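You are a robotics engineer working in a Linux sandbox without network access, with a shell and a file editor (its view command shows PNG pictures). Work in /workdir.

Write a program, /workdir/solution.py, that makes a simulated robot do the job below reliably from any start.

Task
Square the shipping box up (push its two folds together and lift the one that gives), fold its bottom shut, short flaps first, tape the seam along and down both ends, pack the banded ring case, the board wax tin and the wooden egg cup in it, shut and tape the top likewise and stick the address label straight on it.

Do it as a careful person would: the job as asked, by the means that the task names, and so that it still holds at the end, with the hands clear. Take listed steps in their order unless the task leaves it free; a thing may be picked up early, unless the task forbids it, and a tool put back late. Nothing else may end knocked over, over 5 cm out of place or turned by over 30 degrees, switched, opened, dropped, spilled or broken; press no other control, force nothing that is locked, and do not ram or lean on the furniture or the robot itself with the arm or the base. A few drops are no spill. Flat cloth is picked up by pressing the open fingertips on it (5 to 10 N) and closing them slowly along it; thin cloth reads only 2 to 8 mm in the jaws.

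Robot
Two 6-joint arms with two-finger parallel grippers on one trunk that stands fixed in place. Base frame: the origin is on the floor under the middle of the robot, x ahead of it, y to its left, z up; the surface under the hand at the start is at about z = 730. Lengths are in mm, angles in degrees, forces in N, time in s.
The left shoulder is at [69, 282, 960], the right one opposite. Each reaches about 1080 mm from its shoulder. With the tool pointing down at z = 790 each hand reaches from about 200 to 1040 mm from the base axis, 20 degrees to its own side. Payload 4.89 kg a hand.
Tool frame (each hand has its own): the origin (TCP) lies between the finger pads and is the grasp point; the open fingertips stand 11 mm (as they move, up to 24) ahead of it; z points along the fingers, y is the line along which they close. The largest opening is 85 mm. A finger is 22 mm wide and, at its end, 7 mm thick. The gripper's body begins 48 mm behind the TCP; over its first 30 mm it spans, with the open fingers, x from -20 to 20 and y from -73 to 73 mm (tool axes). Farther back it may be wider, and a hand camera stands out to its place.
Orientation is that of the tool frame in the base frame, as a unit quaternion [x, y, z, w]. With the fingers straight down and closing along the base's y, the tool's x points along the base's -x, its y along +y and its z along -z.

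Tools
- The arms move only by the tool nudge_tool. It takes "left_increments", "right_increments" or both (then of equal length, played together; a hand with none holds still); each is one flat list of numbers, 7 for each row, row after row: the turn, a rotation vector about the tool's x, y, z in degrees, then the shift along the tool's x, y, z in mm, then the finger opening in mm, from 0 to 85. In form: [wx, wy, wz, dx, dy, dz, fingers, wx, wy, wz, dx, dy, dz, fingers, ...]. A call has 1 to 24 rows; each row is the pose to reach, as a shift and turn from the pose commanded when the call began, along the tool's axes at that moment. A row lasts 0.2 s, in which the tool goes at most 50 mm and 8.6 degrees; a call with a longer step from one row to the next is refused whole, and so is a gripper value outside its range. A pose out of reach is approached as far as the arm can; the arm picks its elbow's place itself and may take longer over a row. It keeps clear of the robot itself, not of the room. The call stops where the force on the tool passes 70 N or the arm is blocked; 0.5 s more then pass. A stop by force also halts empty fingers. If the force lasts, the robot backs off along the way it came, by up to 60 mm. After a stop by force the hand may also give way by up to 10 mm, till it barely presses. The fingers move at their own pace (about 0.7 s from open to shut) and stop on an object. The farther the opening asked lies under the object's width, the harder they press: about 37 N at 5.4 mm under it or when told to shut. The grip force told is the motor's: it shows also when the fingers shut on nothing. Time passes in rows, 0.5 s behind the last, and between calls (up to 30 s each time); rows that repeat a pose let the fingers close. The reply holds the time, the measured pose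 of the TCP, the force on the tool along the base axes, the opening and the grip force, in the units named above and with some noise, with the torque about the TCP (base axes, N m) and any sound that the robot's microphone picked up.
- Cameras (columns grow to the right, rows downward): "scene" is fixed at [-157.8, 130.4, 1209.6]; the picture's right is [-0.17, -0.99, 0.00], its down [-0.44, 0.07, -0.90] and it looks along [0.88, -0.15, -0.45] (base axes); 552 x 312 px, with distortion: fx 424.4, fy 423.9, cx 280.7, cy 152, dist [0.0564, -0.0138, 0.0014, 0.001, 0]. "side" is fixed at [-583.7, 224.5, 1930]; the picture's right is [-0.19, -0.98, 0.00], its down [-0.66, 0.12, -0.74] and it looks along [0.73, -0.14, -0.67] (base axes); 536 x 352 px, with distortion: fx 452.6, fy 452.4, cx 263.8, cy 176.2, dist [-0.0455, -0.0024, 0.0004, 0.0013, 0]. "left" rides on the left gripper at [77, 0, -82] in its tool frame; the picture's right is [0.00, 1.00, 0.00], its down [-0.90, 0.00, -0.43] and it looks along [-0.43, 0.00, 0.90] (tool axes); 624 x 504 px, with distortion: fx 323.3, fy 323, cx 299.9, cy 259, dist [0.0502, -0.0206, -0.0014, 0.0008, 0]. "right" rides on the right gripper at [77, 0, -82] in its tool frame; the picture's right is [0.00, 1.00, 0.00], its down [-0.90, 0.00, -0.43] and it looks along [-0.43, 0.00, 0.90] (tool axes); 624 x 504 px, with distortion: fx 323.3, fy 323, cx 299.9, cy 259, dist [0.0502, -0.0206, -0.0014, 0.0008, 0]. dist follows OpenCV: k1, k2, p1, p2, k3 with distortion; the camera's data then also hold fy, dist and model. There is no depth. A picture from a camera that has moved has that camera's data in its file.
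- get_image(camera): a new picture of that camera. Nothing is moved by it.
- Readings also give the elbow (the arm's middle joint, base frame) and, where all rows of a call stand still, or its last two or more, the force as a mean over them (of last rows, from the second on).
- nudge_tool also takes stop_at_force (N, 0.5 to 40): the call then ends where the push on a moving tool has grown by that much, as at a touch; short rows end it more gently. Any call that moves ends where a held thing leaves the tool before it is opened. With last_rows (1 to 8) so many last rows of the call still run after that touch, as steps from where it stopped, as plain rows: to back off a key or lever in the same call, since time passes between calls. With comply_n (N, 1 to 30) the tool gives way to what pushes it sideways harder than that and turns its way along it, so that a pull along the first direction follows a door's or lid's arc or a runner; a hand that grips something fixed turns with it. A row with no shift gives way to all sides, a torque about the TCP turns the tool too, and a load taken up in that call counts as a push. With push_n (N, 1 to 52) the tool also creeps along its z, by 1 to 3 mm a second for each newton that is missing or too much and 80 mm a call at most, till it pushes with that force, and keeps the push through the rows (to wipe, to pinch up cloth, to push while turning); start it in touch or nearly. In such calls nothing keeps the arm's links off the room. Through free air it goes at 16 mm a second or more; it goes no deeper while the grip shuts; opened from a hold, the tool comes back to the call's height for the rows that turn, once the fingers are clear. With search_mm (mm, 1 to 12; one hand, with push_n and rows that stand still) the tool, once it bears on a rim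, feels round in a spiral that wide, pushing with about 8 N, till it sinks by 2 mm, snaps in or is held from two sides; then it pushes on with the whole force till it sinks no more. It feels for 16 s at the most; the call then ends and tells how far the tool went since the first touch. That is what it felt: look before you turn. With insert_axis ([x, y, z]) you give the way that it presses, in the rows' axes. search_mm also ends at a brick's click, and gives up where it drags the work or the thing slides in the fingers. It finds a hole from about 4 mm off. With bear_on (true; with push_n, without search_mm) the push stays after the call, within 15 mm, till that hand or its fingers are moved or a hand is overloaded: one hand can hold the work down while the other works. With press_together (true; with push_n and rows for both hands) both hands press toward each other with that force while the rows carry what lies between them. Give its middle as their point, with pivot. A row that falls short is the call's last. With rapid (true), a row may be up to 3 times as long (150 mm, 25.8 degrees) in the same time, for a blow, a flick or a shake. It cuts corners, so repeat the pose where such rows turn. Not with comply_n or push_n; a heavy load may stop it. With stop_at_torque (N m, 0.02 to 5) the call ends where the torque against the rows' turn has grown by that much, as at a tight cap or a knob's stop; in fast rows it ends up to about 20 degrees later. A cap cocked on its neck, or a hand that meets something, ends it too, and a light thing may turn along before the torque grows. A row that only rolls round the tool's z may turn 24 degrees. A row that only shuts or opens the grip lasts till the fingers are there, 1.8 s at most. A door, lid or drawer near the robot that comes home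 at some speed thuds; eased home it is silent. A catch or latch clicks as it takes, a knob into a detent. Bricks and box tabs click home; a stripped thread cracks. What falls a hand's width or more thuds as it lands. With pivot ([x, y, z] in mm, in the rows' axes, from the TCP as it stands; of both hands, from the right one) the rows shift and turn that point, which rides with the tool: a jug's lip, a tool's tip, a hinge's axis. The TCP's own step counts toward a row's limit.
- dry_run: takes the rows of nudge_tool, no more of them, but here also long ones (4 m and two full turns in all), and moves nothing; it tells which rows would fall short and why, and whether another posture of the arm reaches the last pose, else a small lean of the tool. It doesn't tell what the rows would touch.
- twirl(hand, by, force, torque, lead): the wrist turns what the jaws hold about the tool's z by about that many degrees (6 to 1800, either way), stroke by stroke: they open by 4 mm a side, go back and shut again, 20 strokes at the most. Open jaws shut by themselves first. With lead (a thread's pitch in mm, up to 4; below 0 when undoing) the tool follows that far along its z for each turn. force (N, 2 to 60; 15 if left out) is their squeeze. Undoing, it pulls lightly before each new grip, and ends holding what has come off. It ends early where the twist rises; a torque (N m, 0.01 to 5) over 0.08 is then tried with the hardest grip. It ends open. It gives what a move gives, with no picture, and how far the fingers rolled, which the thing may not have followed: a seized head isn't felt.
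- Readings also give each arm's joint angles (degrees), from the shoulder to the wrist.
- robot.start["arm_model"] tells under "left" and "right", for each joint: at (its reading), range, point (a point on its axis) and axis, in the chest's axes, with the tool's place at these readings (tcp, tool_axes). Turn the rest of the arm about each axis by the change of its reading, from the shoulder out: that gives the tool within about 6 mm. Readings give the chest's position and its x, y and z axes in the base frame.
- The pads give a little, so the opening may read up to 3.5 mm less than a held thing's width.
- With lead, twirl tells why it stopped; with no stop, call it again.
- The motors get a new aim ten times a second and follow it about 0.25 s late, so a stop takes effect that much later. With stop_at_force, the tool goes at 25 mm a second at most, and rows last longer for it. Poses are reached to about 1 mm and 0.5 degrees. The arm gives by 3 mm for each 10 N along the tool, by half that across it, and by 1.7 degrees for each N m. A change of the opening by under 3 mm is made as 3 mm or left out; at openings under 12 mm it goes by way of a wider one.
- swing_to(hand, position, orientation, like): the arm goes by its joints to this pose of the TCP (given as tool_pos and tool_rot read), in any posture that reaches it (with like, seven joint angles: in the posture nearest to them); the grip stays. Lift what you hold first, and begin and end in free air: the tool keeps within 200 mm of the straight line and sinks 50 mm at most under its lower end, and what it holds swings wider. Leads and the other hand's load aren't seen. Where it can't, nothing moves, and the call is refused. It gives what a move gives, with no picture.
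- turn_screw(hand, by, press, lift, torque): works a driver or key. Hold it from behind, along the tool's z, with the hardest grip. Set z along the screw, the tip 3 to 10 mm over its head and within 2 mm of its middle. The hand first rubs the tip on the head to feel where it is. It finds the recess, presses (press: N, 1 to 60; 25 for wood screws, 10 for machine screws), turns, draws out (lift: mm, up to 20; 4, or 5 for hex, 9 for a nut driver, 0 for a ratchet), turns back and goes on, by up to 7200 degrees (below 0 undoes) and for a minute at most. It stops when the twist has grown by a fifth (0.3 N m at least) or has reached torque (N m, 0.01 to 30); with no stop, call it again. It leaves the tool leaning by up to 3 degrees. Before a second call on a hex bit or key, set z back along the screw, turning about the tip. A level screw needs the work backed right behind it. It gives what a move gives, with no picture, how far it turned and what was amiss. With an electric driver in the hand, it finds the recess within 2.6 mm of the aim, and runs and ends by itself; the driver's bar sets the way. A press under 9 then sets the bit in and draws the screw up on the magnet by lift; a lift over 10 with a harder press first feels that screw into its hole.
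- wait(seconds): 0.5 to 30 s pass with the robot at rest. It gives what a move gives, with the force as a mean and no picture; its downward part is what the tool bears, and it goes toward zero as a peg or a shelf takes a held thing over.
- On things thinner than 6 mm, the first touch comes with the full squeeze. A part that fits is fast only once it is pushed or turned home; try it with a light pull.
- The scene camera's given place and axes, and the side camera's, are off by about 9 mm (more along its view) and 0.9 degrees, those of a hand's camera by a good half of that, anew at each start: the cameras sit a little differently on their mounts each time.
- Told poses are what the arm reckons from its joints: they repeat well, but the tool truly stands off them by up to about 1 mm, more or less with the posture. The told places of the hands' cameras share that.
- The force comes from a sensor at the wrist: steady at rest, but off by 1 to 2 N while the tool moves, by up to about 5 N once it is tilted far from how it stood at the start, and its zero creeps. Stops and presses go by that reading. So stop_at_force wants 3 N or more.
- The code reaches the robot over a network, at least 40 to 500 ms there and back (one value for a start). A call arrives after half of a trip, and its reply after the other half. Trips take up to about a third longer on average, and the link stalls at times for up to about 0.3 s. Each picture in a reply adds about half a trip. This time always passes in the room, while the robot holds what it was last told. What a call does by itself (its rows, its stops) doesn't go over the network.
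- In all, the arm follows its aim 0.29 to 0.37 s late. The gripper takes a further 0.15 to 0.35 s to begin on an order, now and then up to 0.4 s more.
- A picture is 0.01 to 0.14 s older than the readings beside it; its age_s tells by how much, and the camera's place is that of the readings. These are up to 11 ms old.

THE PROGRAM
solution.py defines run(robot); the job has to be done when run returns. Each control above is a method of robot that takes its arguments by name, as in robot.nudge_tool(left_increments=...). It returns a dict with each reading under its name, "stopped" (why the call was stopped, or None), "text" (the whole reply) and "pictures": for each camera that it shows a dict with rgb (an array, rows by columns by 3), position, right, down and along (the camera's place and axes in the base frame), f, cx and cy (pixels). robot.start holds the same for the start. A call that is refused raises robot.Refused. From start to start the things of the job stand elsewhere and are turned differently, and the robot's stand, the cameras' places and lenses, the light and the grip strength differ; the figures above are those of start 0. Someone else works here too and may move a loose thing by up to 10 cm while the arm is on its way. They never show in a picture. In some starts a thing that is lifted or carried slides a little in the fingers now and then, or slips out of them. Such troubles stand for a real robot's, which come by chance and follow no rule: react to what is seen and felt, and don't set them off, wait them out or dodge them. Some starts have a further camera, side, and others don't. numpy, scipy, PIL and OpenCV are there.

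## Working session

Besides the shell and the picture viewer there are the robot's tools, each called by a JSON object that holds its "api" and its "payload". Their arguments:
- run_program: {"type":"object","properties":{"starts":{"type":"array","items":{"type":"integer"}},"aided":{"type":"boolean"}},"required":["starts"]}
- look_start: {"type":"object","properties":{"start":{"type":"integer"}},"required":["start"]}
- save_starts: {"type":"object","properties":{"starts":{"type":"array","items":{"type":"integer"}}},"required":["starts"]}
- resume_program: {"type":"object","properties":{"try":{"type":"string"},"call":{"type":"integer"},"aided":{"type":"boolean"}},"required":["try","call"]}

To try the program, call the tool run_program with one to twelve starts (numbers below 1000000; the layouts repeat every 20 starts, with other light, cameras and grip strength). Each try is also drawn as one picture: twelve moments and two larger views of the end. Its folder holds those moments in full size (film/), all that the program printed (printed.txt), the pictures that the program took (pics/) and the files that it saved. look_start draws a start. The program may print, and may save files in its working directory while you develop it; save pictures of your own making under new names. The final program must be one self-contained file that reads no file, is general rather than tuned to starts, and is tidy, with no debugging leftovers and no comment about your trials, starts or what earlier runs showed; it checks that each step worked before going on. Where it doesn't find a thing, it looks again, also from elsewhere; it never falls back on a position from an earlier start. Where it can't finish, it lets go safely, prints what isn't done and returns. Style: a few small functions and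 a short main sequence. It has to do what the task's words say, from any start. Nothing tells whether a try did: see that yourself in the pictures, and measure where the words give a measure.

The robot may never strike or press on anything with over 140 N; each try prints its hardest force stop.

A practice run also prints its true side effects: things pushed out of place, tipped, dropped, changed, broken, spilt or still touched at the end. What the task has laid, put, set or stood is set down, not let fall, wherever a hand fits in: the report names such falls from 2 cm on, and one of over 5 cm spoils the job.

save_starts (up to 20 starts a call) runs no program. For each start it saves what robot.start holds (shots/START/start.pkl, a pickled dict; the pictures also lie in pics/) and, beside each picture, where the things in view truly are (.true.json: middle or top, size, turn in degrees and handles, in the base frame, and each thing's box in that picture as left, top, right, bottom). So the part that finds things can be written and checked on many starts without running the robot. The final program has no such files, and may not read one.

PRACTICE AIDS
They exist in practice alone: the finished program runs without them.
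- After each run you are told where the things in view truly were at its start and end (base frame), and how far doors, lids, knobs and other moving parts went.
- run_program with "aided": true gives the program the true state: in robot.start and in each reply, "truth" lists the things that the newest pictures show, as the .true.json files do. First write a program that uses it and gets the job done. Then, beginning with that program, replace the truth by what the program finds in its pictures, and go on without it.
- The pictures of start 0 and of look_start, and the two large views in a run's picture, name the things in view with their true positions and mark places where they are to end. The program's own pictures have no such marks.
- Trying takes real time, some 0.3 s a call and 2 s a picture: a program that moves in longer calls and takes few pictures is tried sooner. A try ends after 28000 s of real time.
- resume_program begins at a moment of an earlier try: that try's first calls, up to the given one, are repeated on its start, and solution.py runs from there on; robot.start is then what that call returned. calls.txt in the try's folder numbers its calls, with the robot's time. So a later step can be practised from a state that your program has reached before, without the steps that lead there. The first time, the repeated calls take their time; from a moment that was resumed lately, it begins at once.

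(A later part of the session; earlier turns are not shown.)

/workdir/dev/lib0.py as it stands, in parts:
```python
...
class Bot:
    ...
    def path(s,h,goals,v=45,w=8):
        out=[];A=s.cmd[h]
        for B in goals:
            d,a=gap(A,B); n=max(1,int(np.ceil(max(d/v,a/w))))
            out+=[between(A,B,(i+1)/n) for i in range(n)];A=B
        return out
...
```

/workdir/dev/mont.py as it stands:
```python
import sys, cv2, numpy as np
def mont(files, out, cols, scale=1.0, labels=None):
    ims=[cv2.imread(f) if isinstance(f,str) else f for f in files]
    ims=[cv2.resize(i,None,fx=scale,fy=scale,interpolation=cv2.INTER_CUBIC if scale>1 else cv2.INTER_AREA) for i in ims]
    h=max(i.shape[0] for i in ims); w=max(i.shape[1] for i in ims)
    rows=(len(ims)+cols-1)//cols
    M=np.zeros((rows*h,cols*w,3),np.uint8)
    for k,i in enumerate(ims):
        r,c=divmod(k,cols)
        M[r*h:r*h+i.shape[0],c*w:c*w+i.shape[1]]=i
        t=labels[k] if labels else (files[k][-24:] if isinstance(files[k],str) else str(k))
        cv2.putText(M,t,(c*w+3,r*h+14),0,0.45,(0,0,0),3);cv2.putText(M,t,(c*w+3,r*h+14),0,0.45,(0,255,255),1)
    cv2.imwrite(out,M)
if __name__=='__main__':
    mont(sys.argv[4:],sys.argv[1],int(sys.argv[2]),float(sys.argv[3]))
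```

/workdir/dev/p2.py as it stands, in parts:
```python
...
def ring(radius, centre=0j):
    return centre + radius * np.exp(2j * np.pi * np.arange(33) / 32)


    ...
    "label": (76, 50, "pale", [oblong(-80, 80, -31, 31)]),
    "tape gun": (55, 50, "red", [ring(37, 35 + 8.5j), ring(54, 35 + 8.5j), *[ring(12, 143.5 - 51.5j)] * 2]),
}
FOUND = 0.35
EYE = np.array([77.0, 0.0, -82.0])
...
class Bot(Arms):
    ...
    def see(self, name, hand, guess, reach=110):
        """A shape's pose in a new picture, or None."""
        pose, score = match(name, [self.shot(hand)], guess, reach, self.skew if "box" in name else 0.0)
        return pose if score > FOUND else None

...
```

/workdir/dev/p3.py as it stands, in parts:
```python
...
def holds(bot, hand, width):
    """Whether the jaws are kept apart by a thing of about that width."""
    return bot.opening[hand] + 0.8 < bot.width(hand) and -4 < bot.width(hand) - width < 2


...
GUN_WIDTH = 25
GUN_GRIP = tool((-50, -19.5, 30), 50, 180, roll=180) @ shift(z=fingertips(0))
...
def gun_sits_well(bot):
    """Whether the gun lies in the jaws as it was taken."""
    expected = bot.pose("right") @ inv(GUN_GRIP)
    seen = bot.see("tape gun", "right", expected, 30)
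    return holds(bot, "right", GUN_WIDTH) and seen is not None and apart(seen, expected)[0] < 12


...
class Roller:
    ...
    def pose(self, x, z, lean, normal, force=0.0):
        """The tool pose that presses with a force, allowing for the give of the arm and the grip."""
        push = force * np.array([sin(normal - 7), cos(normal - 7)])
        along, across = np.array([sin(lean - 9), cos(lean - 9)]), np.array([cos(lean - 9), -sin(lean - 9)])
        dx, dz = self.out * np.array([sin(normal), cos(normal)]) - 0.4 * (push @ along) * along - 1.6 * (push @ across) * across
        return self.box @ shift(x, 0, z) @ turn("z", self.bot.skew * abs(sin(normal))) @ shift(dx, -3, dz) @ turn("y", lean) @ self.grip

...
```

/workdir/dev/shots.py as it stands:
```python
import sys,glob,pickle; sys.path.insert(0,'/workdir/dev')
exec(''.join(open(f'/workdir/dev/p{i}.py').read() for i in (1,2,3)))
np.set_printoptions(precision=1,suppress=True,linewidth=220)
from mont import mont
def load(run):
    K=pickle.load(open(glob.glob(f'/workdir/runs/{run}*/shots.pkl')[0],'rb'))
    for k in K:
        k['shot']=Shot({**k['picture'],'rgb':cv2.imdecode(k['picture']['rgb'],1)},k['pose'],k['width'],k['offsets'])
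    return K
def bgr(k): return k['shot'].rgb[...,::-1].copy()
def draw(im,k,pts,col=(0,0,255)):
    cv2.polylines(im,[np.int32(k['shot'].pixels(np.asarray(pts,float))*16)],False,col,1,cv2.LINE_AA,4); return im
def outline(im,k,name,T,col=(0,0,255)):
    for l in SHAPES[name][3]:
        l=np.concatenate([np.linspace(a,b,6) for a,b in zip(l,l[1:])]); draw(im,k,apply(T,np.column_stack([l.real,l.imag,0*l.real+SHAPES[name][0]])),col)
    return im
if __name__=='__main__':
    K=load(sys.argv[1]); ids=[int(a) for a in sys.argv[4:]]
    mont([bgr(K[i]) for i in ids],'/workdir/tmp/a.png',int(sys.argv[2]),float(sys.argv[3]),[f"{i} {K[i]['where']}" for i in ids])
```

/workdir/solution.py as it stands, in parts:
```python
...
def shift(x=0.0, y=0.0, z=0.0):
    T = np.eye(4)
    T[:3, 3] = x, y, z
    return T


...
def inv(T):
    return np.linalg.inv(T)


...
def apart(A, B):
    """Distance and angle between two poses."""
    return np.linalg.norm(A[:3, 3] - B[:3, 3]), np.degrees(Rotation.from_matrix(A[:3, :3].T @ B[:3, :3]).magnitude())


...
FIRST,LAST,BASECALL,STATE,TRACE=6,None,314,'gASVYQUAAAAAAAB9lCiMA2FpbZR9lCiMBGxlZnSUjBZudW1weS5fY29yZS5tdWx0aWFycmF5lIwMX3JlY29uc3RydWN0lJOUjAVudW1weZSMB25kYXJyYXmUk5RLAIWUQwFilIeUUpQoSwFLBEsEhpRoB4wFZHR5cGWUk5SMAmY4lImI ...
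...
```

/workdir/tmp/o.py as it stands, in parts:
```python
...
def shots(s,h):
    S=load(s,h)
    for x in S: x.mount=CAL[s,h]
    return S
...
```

```bash
cd /workdir && cat dev/wrap.py && cat dev/build.py && cat dev/trace.txt && cat runs/050_start7/log.txt | head -80 && ls runs/050_start7/pics | head -50
```

```text
# ================================================================ development wrapper
import sys, pickle, base64, traceback
np.set_printoptions(precision=1, suppress=True, linewidth=200)
class _Spy:
    def __init__(s, r): s.r, s.start, s.Refused, s.n, s.t, s.truth, s.pics = r, r.start, r.Refused, BASECALL, 0, {}, 0
    def __getattr__(s, name):
        def call(**kw):
            s.n += 1
            rep = getattr(s.r, name)(**kw); s.t = rep.get('t', s.t)
            if 'truth' in rep:
                T = rep['truth']; s.truth.update({t['name']: t for t in (T['things'] if isinstance(T, dict) else T)})
            f = [np.linalg.norm(rep.get(h + '_wrist_force', 0)) for h in HANDS]
            snd = rep.get('sound') or rep.get('sounds')
            if rep.get('stopped') or max(f) > 33 or snd:
                log(_where(), 'STOP' if rep.get('stopped') else 'force', str(rep.get('stopped'))[:70], np.array(f), snd or '')
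            return rep
        return call
def _where():
    f, out = sys._getframe(2), []
    while f:
        if f.f_code.co_name not in ('call', 'play', 'move', 'run', '_run', '<lambda>', '_match', '<module>', 'wrapped', '<listcomp>', '<genexpr>') and f.f_globals is globals(): out.append(f'{f.f_code.co_name}:{f.f_lineno}')
        f = f.f_back
    return '<'.join(out[:2])
_LOG = open('log.txt', 'w')
def log(*a):
    print(f'[{SPY.n} {SPY.t:.0f}s]', *a, file=_LOG, flush=True)
_m0 = match
def _match(name, shots, guess, reach, skew=0):
    T, s = _m0(name, shots, guess, reach, skew)
    log('match', name, f'{s:.2f}', T[:3, 3], f'{yaw_of(T):.1f}', 'off', (inv(guess) @ T)[:2, 3], f'{yaw_of(inv(guess) @ T):.1f}')
    return T, s
match = _match
def _trace(name, result=False):
    f = globals()[name]
    def wrapped(bot, *a, **k):
        log('>', name, *[x for x in a if np.isscalar(x)])
        r = f(bot, *a, **k)
        if result: log('<', name, r)
        return r
    globals()[name] = wrapped
for _n in TRACE: _trace(_n.rstrip('!'), _n.endswith('!'))
_s0 = Bot.shot
def _shot(bot, hand):
    s = _s0(bot, hand)
    KEEP.append(dict(n=SPY.n, where=_where(), hand=hand, pose=bot.pose(hand), width=bot.width(hand), offsets=bot.offsets[hand], alloffsets=bot.offsets, places=dict(bot.places),
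                     picture={**bot.reply['pictures'][hand], 'rgb': cv2.imencode('.png', s.rgb)[1]}, truth=dict(SPY.truth)))
    if SPY.truth and 'shipping box' in SPY.truth:
        b = SPY.truth['shipping box']
        log('  pic', len(KEEP) - 1, 'T', b['centre'], b['yaw'], b['tilt'], ' '.join(f"{''.join(w[0] for w in n.split()[2:])}={v['now']:.0f}" for n, v in sorted(SPY.truth.items()) if 'now' in v and abs(v['now']) > 0.5))
    else: log('  pic', len(KEEP) - 1)
    return s
Bot.shot = _shot
_f0 = Arms.feel
def _feel(bot, hand):
    F = _f0(bot, hand); log('  feel', hand, F, _where().split('<')[0]); return F
Arms.feel = _feel
def tell(bot, tag, B=np.eye(4), cam='scene'):
    bot.reply = bot.robot.wait(seconds=0.5)
    s = f"{tag} " + ' '.join(f"{h[0].upper()}{np.array(bot.reply[h + '_wrist_force']) @ B[:3, :3]}@{(inv(B) @ bot.pose(h))[:3, 3]}" for h in HANDS)
    if cam:
        bot.robot.get_image(camera=cam); b = SPY.truth.get('shipping box', {})
        s += f" T {b.get('centre')} {b.get('yaw')} {b.get('tilt')} " + ' '.join(f"{''.join(w[0] for w in n.split()[2:])}={v['now']:.0f}" for n, v in sorted(SPY.truth.items()) if 'now' in v and abs(v['now']) > 0.5)
    log(s)
_h0 = holds
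def holds(bot, hand, width):
    r = _h0(bot, hand, width)
    if not r: log('  NOT HELD', hand, width, bot.width(hand), bot.opening[hand], _where())
    return r
KEEP = []
_run = run
def run(robot):
    global SPY
    SPY = _Spy(robot)
    init = Bot.__init__
    def new(bot, r):
        init(bot, r)
        if STATE: bot.__dict__.update(pickle.loads(base64.b64decode(STATE)))
    Bot.__init__ = new
    def mark(k, name, f):
        def step(bot):
            print(k, SPY.n, base64.b64encode(pickle.dumps({a: v for a, v in bot.__dict__.items() if a not in ('robot', 'reply')})).decode(), file=open('states.txt', 'a'), flush=True)
            log('=====', k, name)
            try: f(bot)
            except Exception as e:
                log('FAILED', repr(e), ' '.join(f'{x.name}:{x.lineno}' for x in traceback.extract_tb(e.__traceback__))); raise
        return name, step
    STEPS[:] = [mark(k, *s) for k, s in enumerate(STEPS)][FIRST:LAST]
    try: _run(SPY)
    finally:
        pickle.dump(KEEP, open('shots.pkl', 'wb')); print(f'calls {SPY.n}, {SPY.t:.0f} s')
"""build.py [plain] | [last N] [from RUN STEP] [extra FILE]"""
import sys,glob,re
a=sys.argv[1:]; src=''.join(open(f'/workdir/dev/p{i}.py').read()+'\n'*(i<3 and not open(f'/workdir/dev/p{i}.py').read().endswith('\n\n\n')) for i in (1,2,3))
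if 'plain' not in a:
    first,state,call=0,'',0; last=int(a[a.index('last')+1])+1 if 'last' in a else None
    if 'from' in a:
        run,first=a[a.index('from')+1],int(a[a.index('from')+2]); d=glob.glob(f'/workdir/runs/{run}*')[0]
        for l in open(glob.glob(d+'/**/states.txt',recursive=True)[0]):
            k,n,s=l.split()
            if int(k)==first: state,call=s,int(n)
        print('resume',d.split('/')[-1],call)
    if 'at' in a:
        import pickle,base64
        d=glob.glob(f"/workdir/runs/{a[a.index('at')+1]}*")[0]; K=pickle.load(open(d+'/shots.pkl','rb')); k=K[int(a[a.index('at')+2])]
        call=k['n']; state=base64.b64encode(pickle.dumps(dict(places=k['places'],offsets=k['alloffsets'] if 'alloffsets' in k else {x['hand']:x['offsets'] for x in K}))).decode(); print('resume',d.split('/')[-1],call)
    if 'extra' in a: src+='\n'+open(a[a.index('extra')+1]).read()
    names=[n for n in open('/workdir/dev/trace.txt').read().split() if re.search(rf'^def {n.rstrip("!")}\(',src,re.M)]
    src+=f'\nFIRST,LAST,BASECALL,STATE,TRACE={first},{last},{call},{state!r},{names}\n'+open('/workdir/dev/wrap.py').read()
compile(src,'solution.py','exec'); open('/workdir/solution.py','w').write(src)
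park pick put! inside! drag_flat turn_flat raise_fold! overfold! tip_over line_up fold_short_flaps take_gun gun_sits_well! return_gun taped! peel_label
[314 0s] ===== 6 shut and tape its top
[314 0s] > fold_short_flaps
[324 660s] fold_long_flaps:870<seal:1018 STOP stopped in row 6 (right hand): the force on the tool changed by as muc [0.4 1.7] 
[333 679s]   feel left [-0.2  0.4  0.2] hold_shut:853
[335 686s]   feel left [-3.   1.  18.9] hold_shut:855
[339 693s]   pic 0 T [679.0, -30.0, 777.0] -34.0 90 bbf=90 btf=90 bw=93 fbf=90 ftf=90 lbf=90 ltf=90 lw=87 rbf=90 rtf=90 rw=87
[339 693s] match shut box 0.55 [646.6 -88.8 777. ] 146.3 off [-2.3  5.7] -0.9
[339 693s] > take_gun
[343 702s]   pic 1 T [679.0, -30.0, 777.0] -34.0 90 bbf=90 btf=90 bw=93 fbf=90 ftf=90 lbf=90 ltf=90 lw=87 rbf=90 rtf=90 rw=87
[343 702s] match tape gun 0.68 [1017.9 -212.8  730. ] 55.6 off [-1.4 -3.4] 0.3
[350 719s] > gun_sits_well
[351 719s]   pic 2 T [680.0, -30.0, 777.0] -34.0 90 bbf=90 btf=90 bw=93 fbf=90 ftf=90 lbf=90 ltf=90 lw=87 rbf=90 rtf=90 rw=87
[351 719s] match tape gun 0.63 [ 882.  -202.5  862.6] 148.4 off [ 2.6 17.6] -30.3
[351 719s] < gun_sits_well False
[351 719s] > return_gun
[357 735s] > take_gun
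[360 737s]   pic 3 T [680.0, -30.0, 777.0] -34.0 90 bbf=90 btf=90 bw=93 fbf=90 ftf=90 lbf=90 ltf=90 lw=87 rbf=90 rtf=90 rw=87
[360 737s] match tape gun 0.69 [1021.6 -213.5  730. ] 55.6 off [ 1.6 -3.4] -0.0
[367 754s] > gun_sits_well
[368 754s]   pic 4 T [680.0, -30.0, 777.0] -34.0 90 bbf=90 btf=90 bw=93 fbf=90 ftf=90 lbf=90 ltf=90 lw=87 rbf=90 rtf=90 rw=87
[368 754s] match tape gun 0.67 [ 883.1 -203.3  863.9] 148.8 off [ 0.6 17.6] -30.0
[368 754s] < gun_sits_well False
[368 754s] > return_gun
[374 769s] > take_gun
[377 771s]   pic 5 T [680.0, -30.0, 777.0] -34.0 90 bbf=90 btf=90 bw=93 fbf=90 ftf=90 lbf=90 ltf=90 lw=87 rbf=90 rtf=90 rw=87
[377 771s] match tape gun 0.69 [1024.  -214.4  730. ] 55.6 off [ 0.6 -2.4] -0.0
[384 788s] > gun_sits_well
[385 788s]   pic 6 T [680.0, -30.0, 777.0] -34.0 90 bbf=90 btf=90 bw=93 fbf=90 ftf=90 lbf=90 ltf=90 lw=87 rbf=90 rtf=90 rw=87
[385 788s] match tape gun 0.63 [ 890.2 -207.9  853.9] 149.0 off [ 6.6 29.6] -49.8
[385 788s] < gun_sits_well False
[385 788s] > return_gun
[391 803s] > take_gun
[394 805s]   pic 7 T [680.0, -30.0, 777.0] -34.0 90 bbf=90 btf=90 bw=93 fbf=90 ftf=90 lbf=90 ltf=90 lw=87 rbf=90 rtf=90 rw=87
[394 805s] match tape gun 0.68 [1026.3 -215.4  730. ] 55.6 off [ 0.6 -2.4] -0.0
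[401 822s] > gun_sits_well
[402 822s]   pic 8 T [680.0, -30.0, 777.0] -34.0 90 bbf=90 btf=90 bw=93 fbf=90 ftf=90 lbf=90 ltf=90 lw=87 rbf=90 rtf=90 rw=87
[402 822s] match tape gun 0.66 [ 881.4 -202.5  865.1] 148.9 off [ 0.6 15.6] -29.3
[402 822s] < gun_sits_well False
[402 822s] > return_gun
[408 838s] FAILED Trouble('the tape gun keeps slipping') step:1194 seal:1024 lay_tape:973 fetch_gun:966
[409 839s] let_go:1077 STOP stopped in row 2 (left hand): the force on the tool changed by as much [6.5 2.7] 
365_left.json
365_left.png
391_right.json
391_right.png
396_right.json
396_right.png
404_right.json
404_right.png
414_right.json
414_right.png
422_right.json
422_right.png
431_right.json
431_right.png
440_right.json
440_right.png
449_right.json
449_right.png
458_right.json
458_right.png
```

View /workdir/runs/050_start7/film.png

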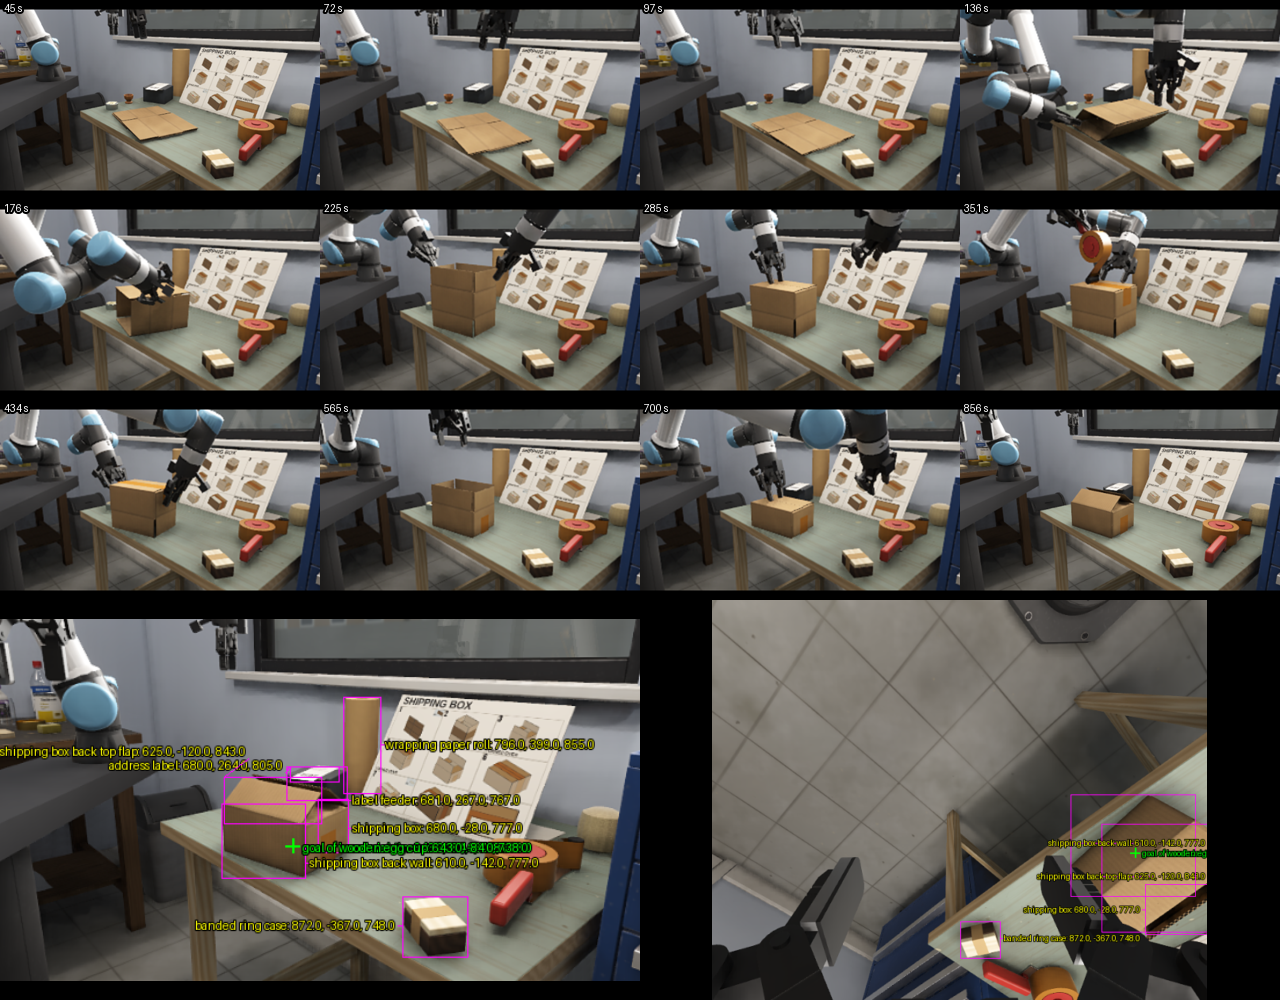

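```bash
cd /workdir && grep -n "ring case\|pick\|put\|inside\|=====" runs/049_start7/log.txt | head -40; cat runs/049_start7/calls.txt | sed -n 225,262p | cut -c1-150; python dev/shots.py 050 2 1 2 6
```

```text
1:[30 0s] ===== 1 square the box up
20:[80 170s] ===== 2 stand it bottom up
35:[110 220s] ===== 3 shut and tape its bottom
64:[202 419s] ===== 4 turn it upright
86:[253 511s] ===== 5 pack the goods
89:[256 514s] > pick ring case
91:[260 522s] match ring case 0.80 [ 873.1 -370.6  730. ] -71.2 off [-0.5 -0.5] 0.0
92:[264 530s] > put ring case right 50 950 165
93:[270 550s] < put True
94:[270 550s] > inside ring case right
96:[273 553s] match ring case 0.80 [ 676.3 -114.6  737. ] -84.7 off [ 2.5 -5.5] -2.5
97:[273 553s] < inside True
100:[278 564s] > pick wax tin
103:[285 576s] > put wax tin left 56 950 165
104:[291 594s] < put True
105:[291 594s] > inside wax tin left
108:[294 596s] < inside True
111:[297 598s] > pick egg cup
114:[304 611s] > put egg cup left 46 950 165
115:[308 624s] put:581<pack:630 STOP stopped in row 10 (left hand): the force on the tool changed by as muc [1.7 0.3] 
116:[311 631s] < put True
117:[311 631s] > inside egg cup left
120:[314 633s] < inside True
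121:[314 633s] ===== 6 shut and tape its top
225 461.7 s nudge_tool
226 463.5 s nudge_tool
227 467.6 s nudge_tool
228 469.3 s nudge_tool
229 470.4 s wait
230 471.5 s wait
231 473.4 s nudge_tool
232 474.5 s wait
233 475.5 s wait
234 481.0 s nudge_tool
235 482.3 s nudge_tool
236 483.6 s nudge_tool
237 485.5 s nudge_tool
238 487.1 s nudge_tool
239 489.4 s nudge_tool
240 491.1 s nudge_tool
241 492.2 s wait
242 493.2 s wait
243 495.1 s nudge_tool
244 496.2 s wait
245 497.2 s wait
246 499.1 s nudge_tool
247 500.4 s nudge_tool
248 502.3 s nudge_tool
249 504.0 s nudge_tool
250 507.5 s nudge_tool
251 509.2 s nudge_tool
252 511.3 s nudge_tool
253 511.3 s get_image
254 512.5 s nudge_tool
255 513.5 s nudge_tool
256 513.6 s get_image
257 514.7 s nudge_tool
258 520.2 s nudge_tool
259 521.9 s nudge_tool
260 522.0 s get_image
261 523.9 s nudge_tool
262 526.5 s nudge_tool
```

View /workdir/tmp/a.png

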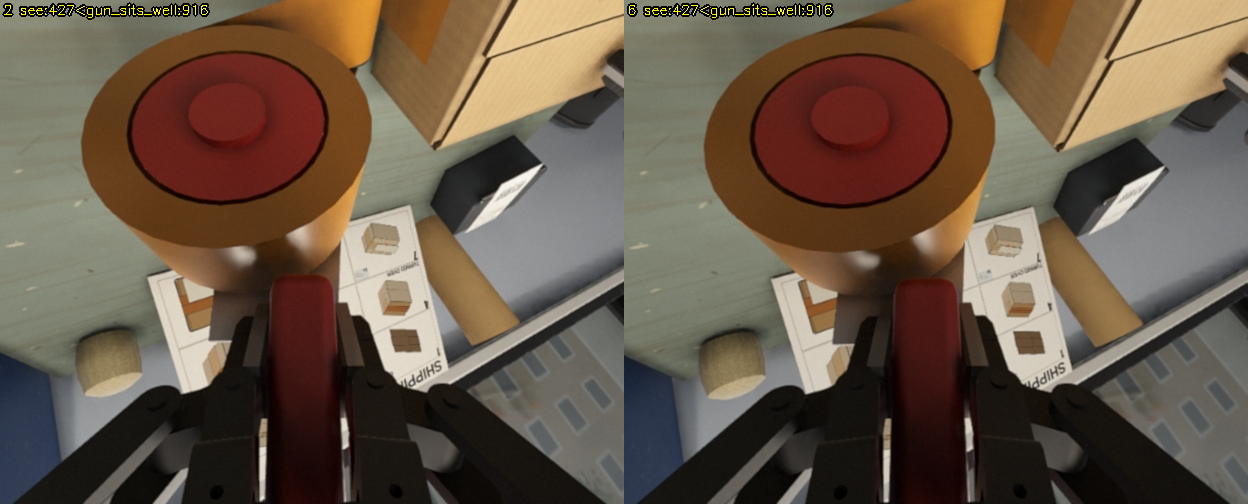

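```bash
cd /workdir && python - <<'E'
import re
s=open('dev/p3.py').read()
s=s.replace('''    """Whether the gun lies in the jaws as it was taken."""
    expected = bot.pose("right") @ inv(GUN_GRIP)
    seen = bot.see("tape gun", "right", expected, 30)
    return holds(bot, "right", GUN_WIDTH) and seen is not None and apart(seen, expected)[0] < 12
''','''    """Whether the gun lies in the jaws as it was taken, going by its hub."""
    expected = bot.pose("right") @ inv(GUN_GRIP) @ shift(35, 8.5)
    seen = bot.see("hub", "right", expected, 30)
    return holds(bot, "right", GUN_WIDTH) and seen is not None and apart(seen, expected)[0] < 6
''')
open('dev/p3.py','w').write(s)
s=open('dev/p2.py').read()
s=s.replace('''*[ring(12, 143.5 - 51.5j)] * 2]),
''','''*[ring(12, 143.5 - 51.5j)] * 2]),
    "hub": (55, 0, "red", [ring(37), ring(54)]),
''')
open('dev/p2.py','w').write(s)
E
python dev/build.py from 049 6 && python - <<'E'
s=open('/workdir/solution.py').read()
s=s.replace("        if STATE: bot.__dict__.update(pickle.loads(base64.b64decode(STATE)))\n","        if STATE: bot.__dict__.update(pickle.loads(base64.b64decode(STATE)))\n        bot.skew = 2.6\n")
open('/workdir/solution.py','w').write(s)
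E
```

```text
resume 049_start7 314
```

{"api": "resume_program", "payload": {"try": "049_start7", "call": 314, "aided": true}}

```text
start 7: the program ran to its end; ended at 934 s after 126 calls; force stops 0; side effects: none; picture: runs/051_start7/film.png
truly, at the start (base frame, mm): shipping box middle [640.0, 17.0, 732.0], turned -60.0 degrees; banded ring case middle [872.0, -371.0, 748.0], turned -71.0 degrees; shipping box inside top [606.0, -3.0, 798.0], turned -60.0 degrees; board wax tin middle [480.0, 115.0, 744.0], turned 84.0 degrees; wooden egg cup middle [539.0, 216.0, 750.0], turned 129.0 degrees; address label middle [680.0, 264.0, 805.0], turned -22.0 degrees; label feeder middle [681.0, 267.0, 767.0], turned -22.0 degrees; shipping box back bottom flap middle [637.0, -135.0, 740.0], turned to 0.0 degrees (shut 90.0, open 0.0); shipping box right bottom flap middle [656.0, -159.0, 734.0], turned to -0.0 degrees (shut 90.0, open 0.0); shipping box left wall middle [625.0, 43.0, 738.0], turned to 2.0 degrees (shut 90.0, open 0.0); shipping box left bottom flap middle [560.0, 5.0, 738.0], turned to 0.0 degrees (shut 90.0, open 0.0); shipping box left top flap middle [690.0, 81.0, 738.0], turned to 0.0 degrees (shut 90.0, open 0.0); shipping box back wall middle [705.0, -95.0, 740.0], turned to 178.0 degrees (shut 90.0, open 0.0); shipping box right wall middle [721.0, -122.0, 734.0], turned to 2.0 degrees (shut 90.0, open 0.0); shipping box front bottom flap middle [572.0, -23.0, 732.0], turned to 0.0 degrees (shut 90.0, open 0.0); shipping box front top flap middle [708.0, 57.0, 732.0], turned to 0.0 degrees (shut 90.0, open 0.0)
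truly, at the end (base frame, mm): shipping box middle [680.0, -30.0, 777.0], turned -33.0 degrees; banded ring case middle [872.0, -367.0, 748.0], turned -73.0 degrees; board wax tin middle [624.0, -41.0, 751.0], turned 16.0 degrees; wooden egg cup middle [610.0, -105.0, 756.0], turned -174.0 degrees; address label middle [665.0, -64.0, 825.0], turned -123.0 degrees; label feeder middle [681.0, 267.0, 767.0], turned -22.0 degrees; wrapping paper roll middle [796.0, 399.0, 855.0], turned -45.0 degrees; shipping box back top flap middle [630.0, -118.0, 823.0], turned to 90.2 degrees (shut 90.0, open 0.0); shipping box back wall middle [612.0, -146.0, 777.0], turned to 92.6 degrees (shut 90.0, open 0.0)
truly, parts that move: shipping box back bottom flap turns from 90 (shut) to 0 (open) degrees: 0 at the start, 0 to 90.2 on the way, 90 at the end; shipping box right bottom flap turns from 90 (shut) to 0 (open) degrees: -0 at the start, -0 to 89.9 on the way, 89.6 at the end; shipping box left wall turns from 90 (shut) to 0 (open) degrees: 2 at the start, 2 to 87.4 on the way, 87.4 at the end; shipping box left bottom flap turns from 90 (shut) to 0 (open) degrees: 0 at the start, 0 to 89.9 on the way, 89.6 at the end; shipping box left top flap turns from 90 (shut) to 0 (open) degrees: 0 at the start, 0 to 115.6 on the way, 90 at the end; shipping box back wall turns from 90 (shut) to 0 (open) degrees: 178 at the start, 92.6 to 178 on the way, 92.6 at the end; shipping box right wall turns from 90 (shut) to 0 (open) degrees: 2 at the start, 2 to 87.4 on the way, 87.4 at the end; shipping box front bottom flap turns from 90 (shut) to 0 (open) degrees: 0 at the start, 0 to 90.2 on the way, 90 at the end
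The box is packed, taped and labelled.
calls 440, 934 s
```

```bash
cd /workdir && cat runs/051_start7/log.txt | cut -c1-170; python dev/shots.py 051 3 0.8 3 4 5 6 7 8
```

```text
[314 0s] ===== 6 shut and tape its top
[314 0s] > fold_short_flaps
[324 661s] fold_long_flaps:871<seal:1019 STOP stopped in row 7 (right hand): the force on the tool changed by as muc [0.5 1.5] 
[334 680s]   feel left [-0.1  0.5  0.2] hold_shut:854
[336 687s]   feel left [-2.4  0.8 19.1] hold_shut:856
[340 695s]   pic 0 T [679.0, -29.0, 777.0] -33.0 90 bbf=90 btf=90 bw=93 fbf=90 ftf=90 lbf=90 ltf=90 lw=87 rbf=90 rtf=90 rw=87
[340 695s] match shut box 0.54 [646.8 -86.6 777. ] 147.3 off [-1.3  3.7] -0.0
[340 695s] > take_gun
[344 704s]   pic 1 T [679.0, -29.0, 777.0] -33.0 90 bbf=90 btf=90 bw=93 fbf=90 ftf=90 lbf=90 ltf=90 lw=87 rbf=90 rtf=90 rw=87
[344 704s] match tape gun 0.67 [1017.9 -212.8  730. ] 55.6 off [-1.4 -3.4] 0.3
[351 722s] > gun_sits_well
[352 722s]   pic 2 T [679.0, -29.0, 777.0] -33.0 90 bbf=90 btf=90 bw=93 fbf=90 ftf=90 lbf=90 ltf=90 lw=87 rbf=90 rtf=90 rw=87
[352 722s] match hub 0.77 [ 862.4 -184.4  837.3] 149.5 off [ 0. -2.] 0.0
[352 722s] < gun_sits_well True
[353 724s]   feel right [ 1.  -2.4 -4. ] fetch_gun:964
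[355 728s]   feel right [ 4.  -4.3 -4.1] land:951
[357 730s]   feel right [ 5.8 -5.  -4.8] land:951
[359 732s]   feel right [ 7.6 -5.7 -3.8] land:951
[363 745s]   feel right [ 2.5 -1.9  3.4] land:951
[365 747s]   feel right [ 2.7 -2.5  4.9] land:951
[367 751s] lay_tape:980<seal:1025 STOP stopped in row 3 (left hand): the held thing left the tool; the comman [0.7 3.1] 
[377 779s]   feel right [ 0.6 -1.4 -3.3] land:951
[379 781s]   feel right [-4.7  1.6 -2.9] land:951
[385 798s] > return_gun
[392 817s] > taped
[395 822s]   pic 3 T [681.0, -29.0, 777.0] -33.0 90 bbf=90 btf=90 bw=93 fbf=90 ftf=90 lbf=90 ltf=90 lw=87 rbf=90 rtf=90 rw=87
[398 827s]   pic 4 T [681.0, -29.0, 777.0] -33.0 90 bbf=90 btf=90 bw=93 fbf=90 ftf=90 lbf=90 ltf=90 lw=87 rbf=90 rtf=90 rw=87
[400 832s] < taped True
[403 836s]   pic 5 T [681.0, -29.0, 777.0] -33.0 90 bbf=90 btf=90 bw=93 fbf=90 ftf=90 lbf=90 ltf=90 lw=87 rbf=90 rtf=90 rw=87
[403 836s] match shut box 0.61 [646.7 -88.  777. ] -32.7 off [ 0.7 -1.3] -0.0
[403 836s] ===== 7 stick the label on
[406 838s]   pic 6 T [681.0, -29.0, 777.0] -33.0 90 bbf=90 btf=90 bw=93 fbf=90 ftf=90 lbf=90 ltf=90 lw=87 rbf=90 rtf=90 rw=87
[406 838s] match shut box 0.61 [647.1 -88.7 777. ] -32.7 off [ 0.7 -0.3] -0.0
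[408 844s] > peel_label
[411 848s]   pic 7 T [681.0, -29.0, 777.0] -33.0 90 bbf=90 btf=90 bw=93 fbf=90 ftf=90 lbf=90 ltf=90 lw=87 rbf=90 rtf=90 rw=87
[411 848s] match label 0.88 [680.6 262.9 730. ] 68.7 off [ 0.2 -1.8] 0.0
[418 866s]   pic 8 T [681.0, -29.0, 777.0] -33.0 90 bbf=90 btf=90 bw=93 fbf=90 ftf=90 lbf=90 ltf=90 lw=87 rbf=90 rtf=90 rw=87
[430 907s] stick_label:1062<step:1196 STOP stopped in row 5 (right hand): the held thing left the tool; the comma [2.5 0.6] 
[432 914s] stick_label:1062<step:1196 STOP stopped in row 3 (right hand): the held thing left the tool; the comma [2.2 1.1] 
[438 927s]   pic 9 T [680.0, -30.0, 777.0] -33.0 90 bbf=90 btf=90 bw=93 fbf=90 ftf=90 lbf=90 ltf=90 lw=87 rbf=90 rtf=90 rw=87
[438 927s] match label 0.73 [665.3 -64.5 748. ] -32.7 off [ 2.2 -1.8] -0.0
```

View /workdir/tmp/a.png

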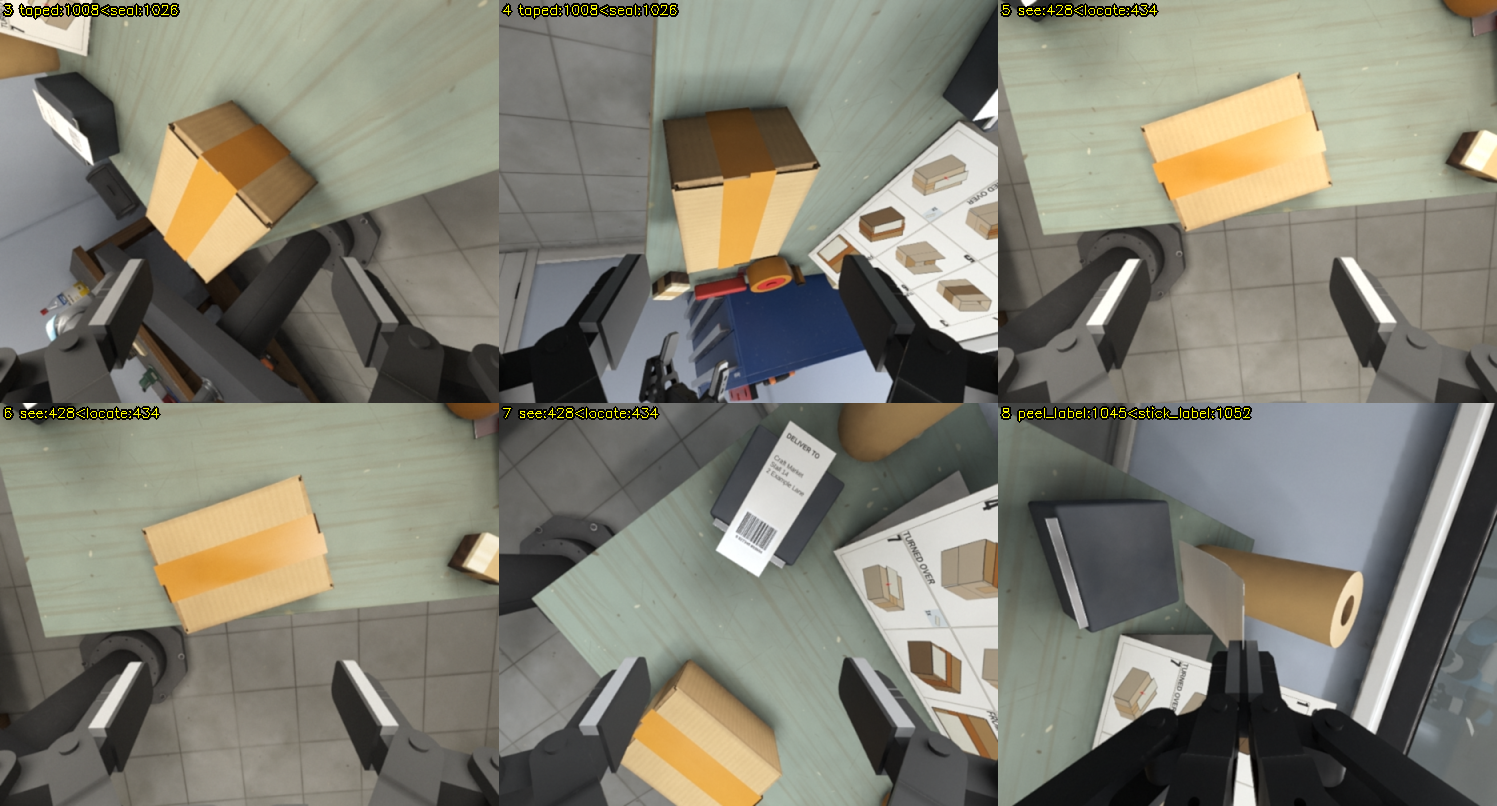

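```bash
cd /workdir && python - <<'E'
import sys; sys.path.insert(0,'dev')
import pickle, cv2, numpy as np
K=pickle.load(open('runs/051_start7/shots.pkl','rb'))
a=cv2.imdecode(K[9]['picture']['rgb'],1)[...,::-1]; b=cv2.imdecode(K[8]['picture']['rgb'],1)[...,::-1]
cv2.imwrite('tmp/a.png',np.hstack([cv2.resize(a[60:330,130:480],None,fx=2,fy=2),cv2.resize(b[100:370,150:400],None,fx=2,fy=2)]))
t=K[9]['truth']; print(t['address label']); print(K[8]['truth']['address label'])
E
```

```text
{'name': 'address label', 'centre': [665.0, -64.0, 825.0], 'size': [62.0, 160.0, 0.0], 'yaw': -123.0, 'tilt': 0, 'foot_top_z': [824.0, 825.0]}
{'name': 'address label', 'centre': [676.0, 252.0, 934.0], 'size': [62.0, 160.0, 0.0], 'yaw': -21.0, 'tilt': 67, 'foot_top_z': [865.0, 1003.0]}
```

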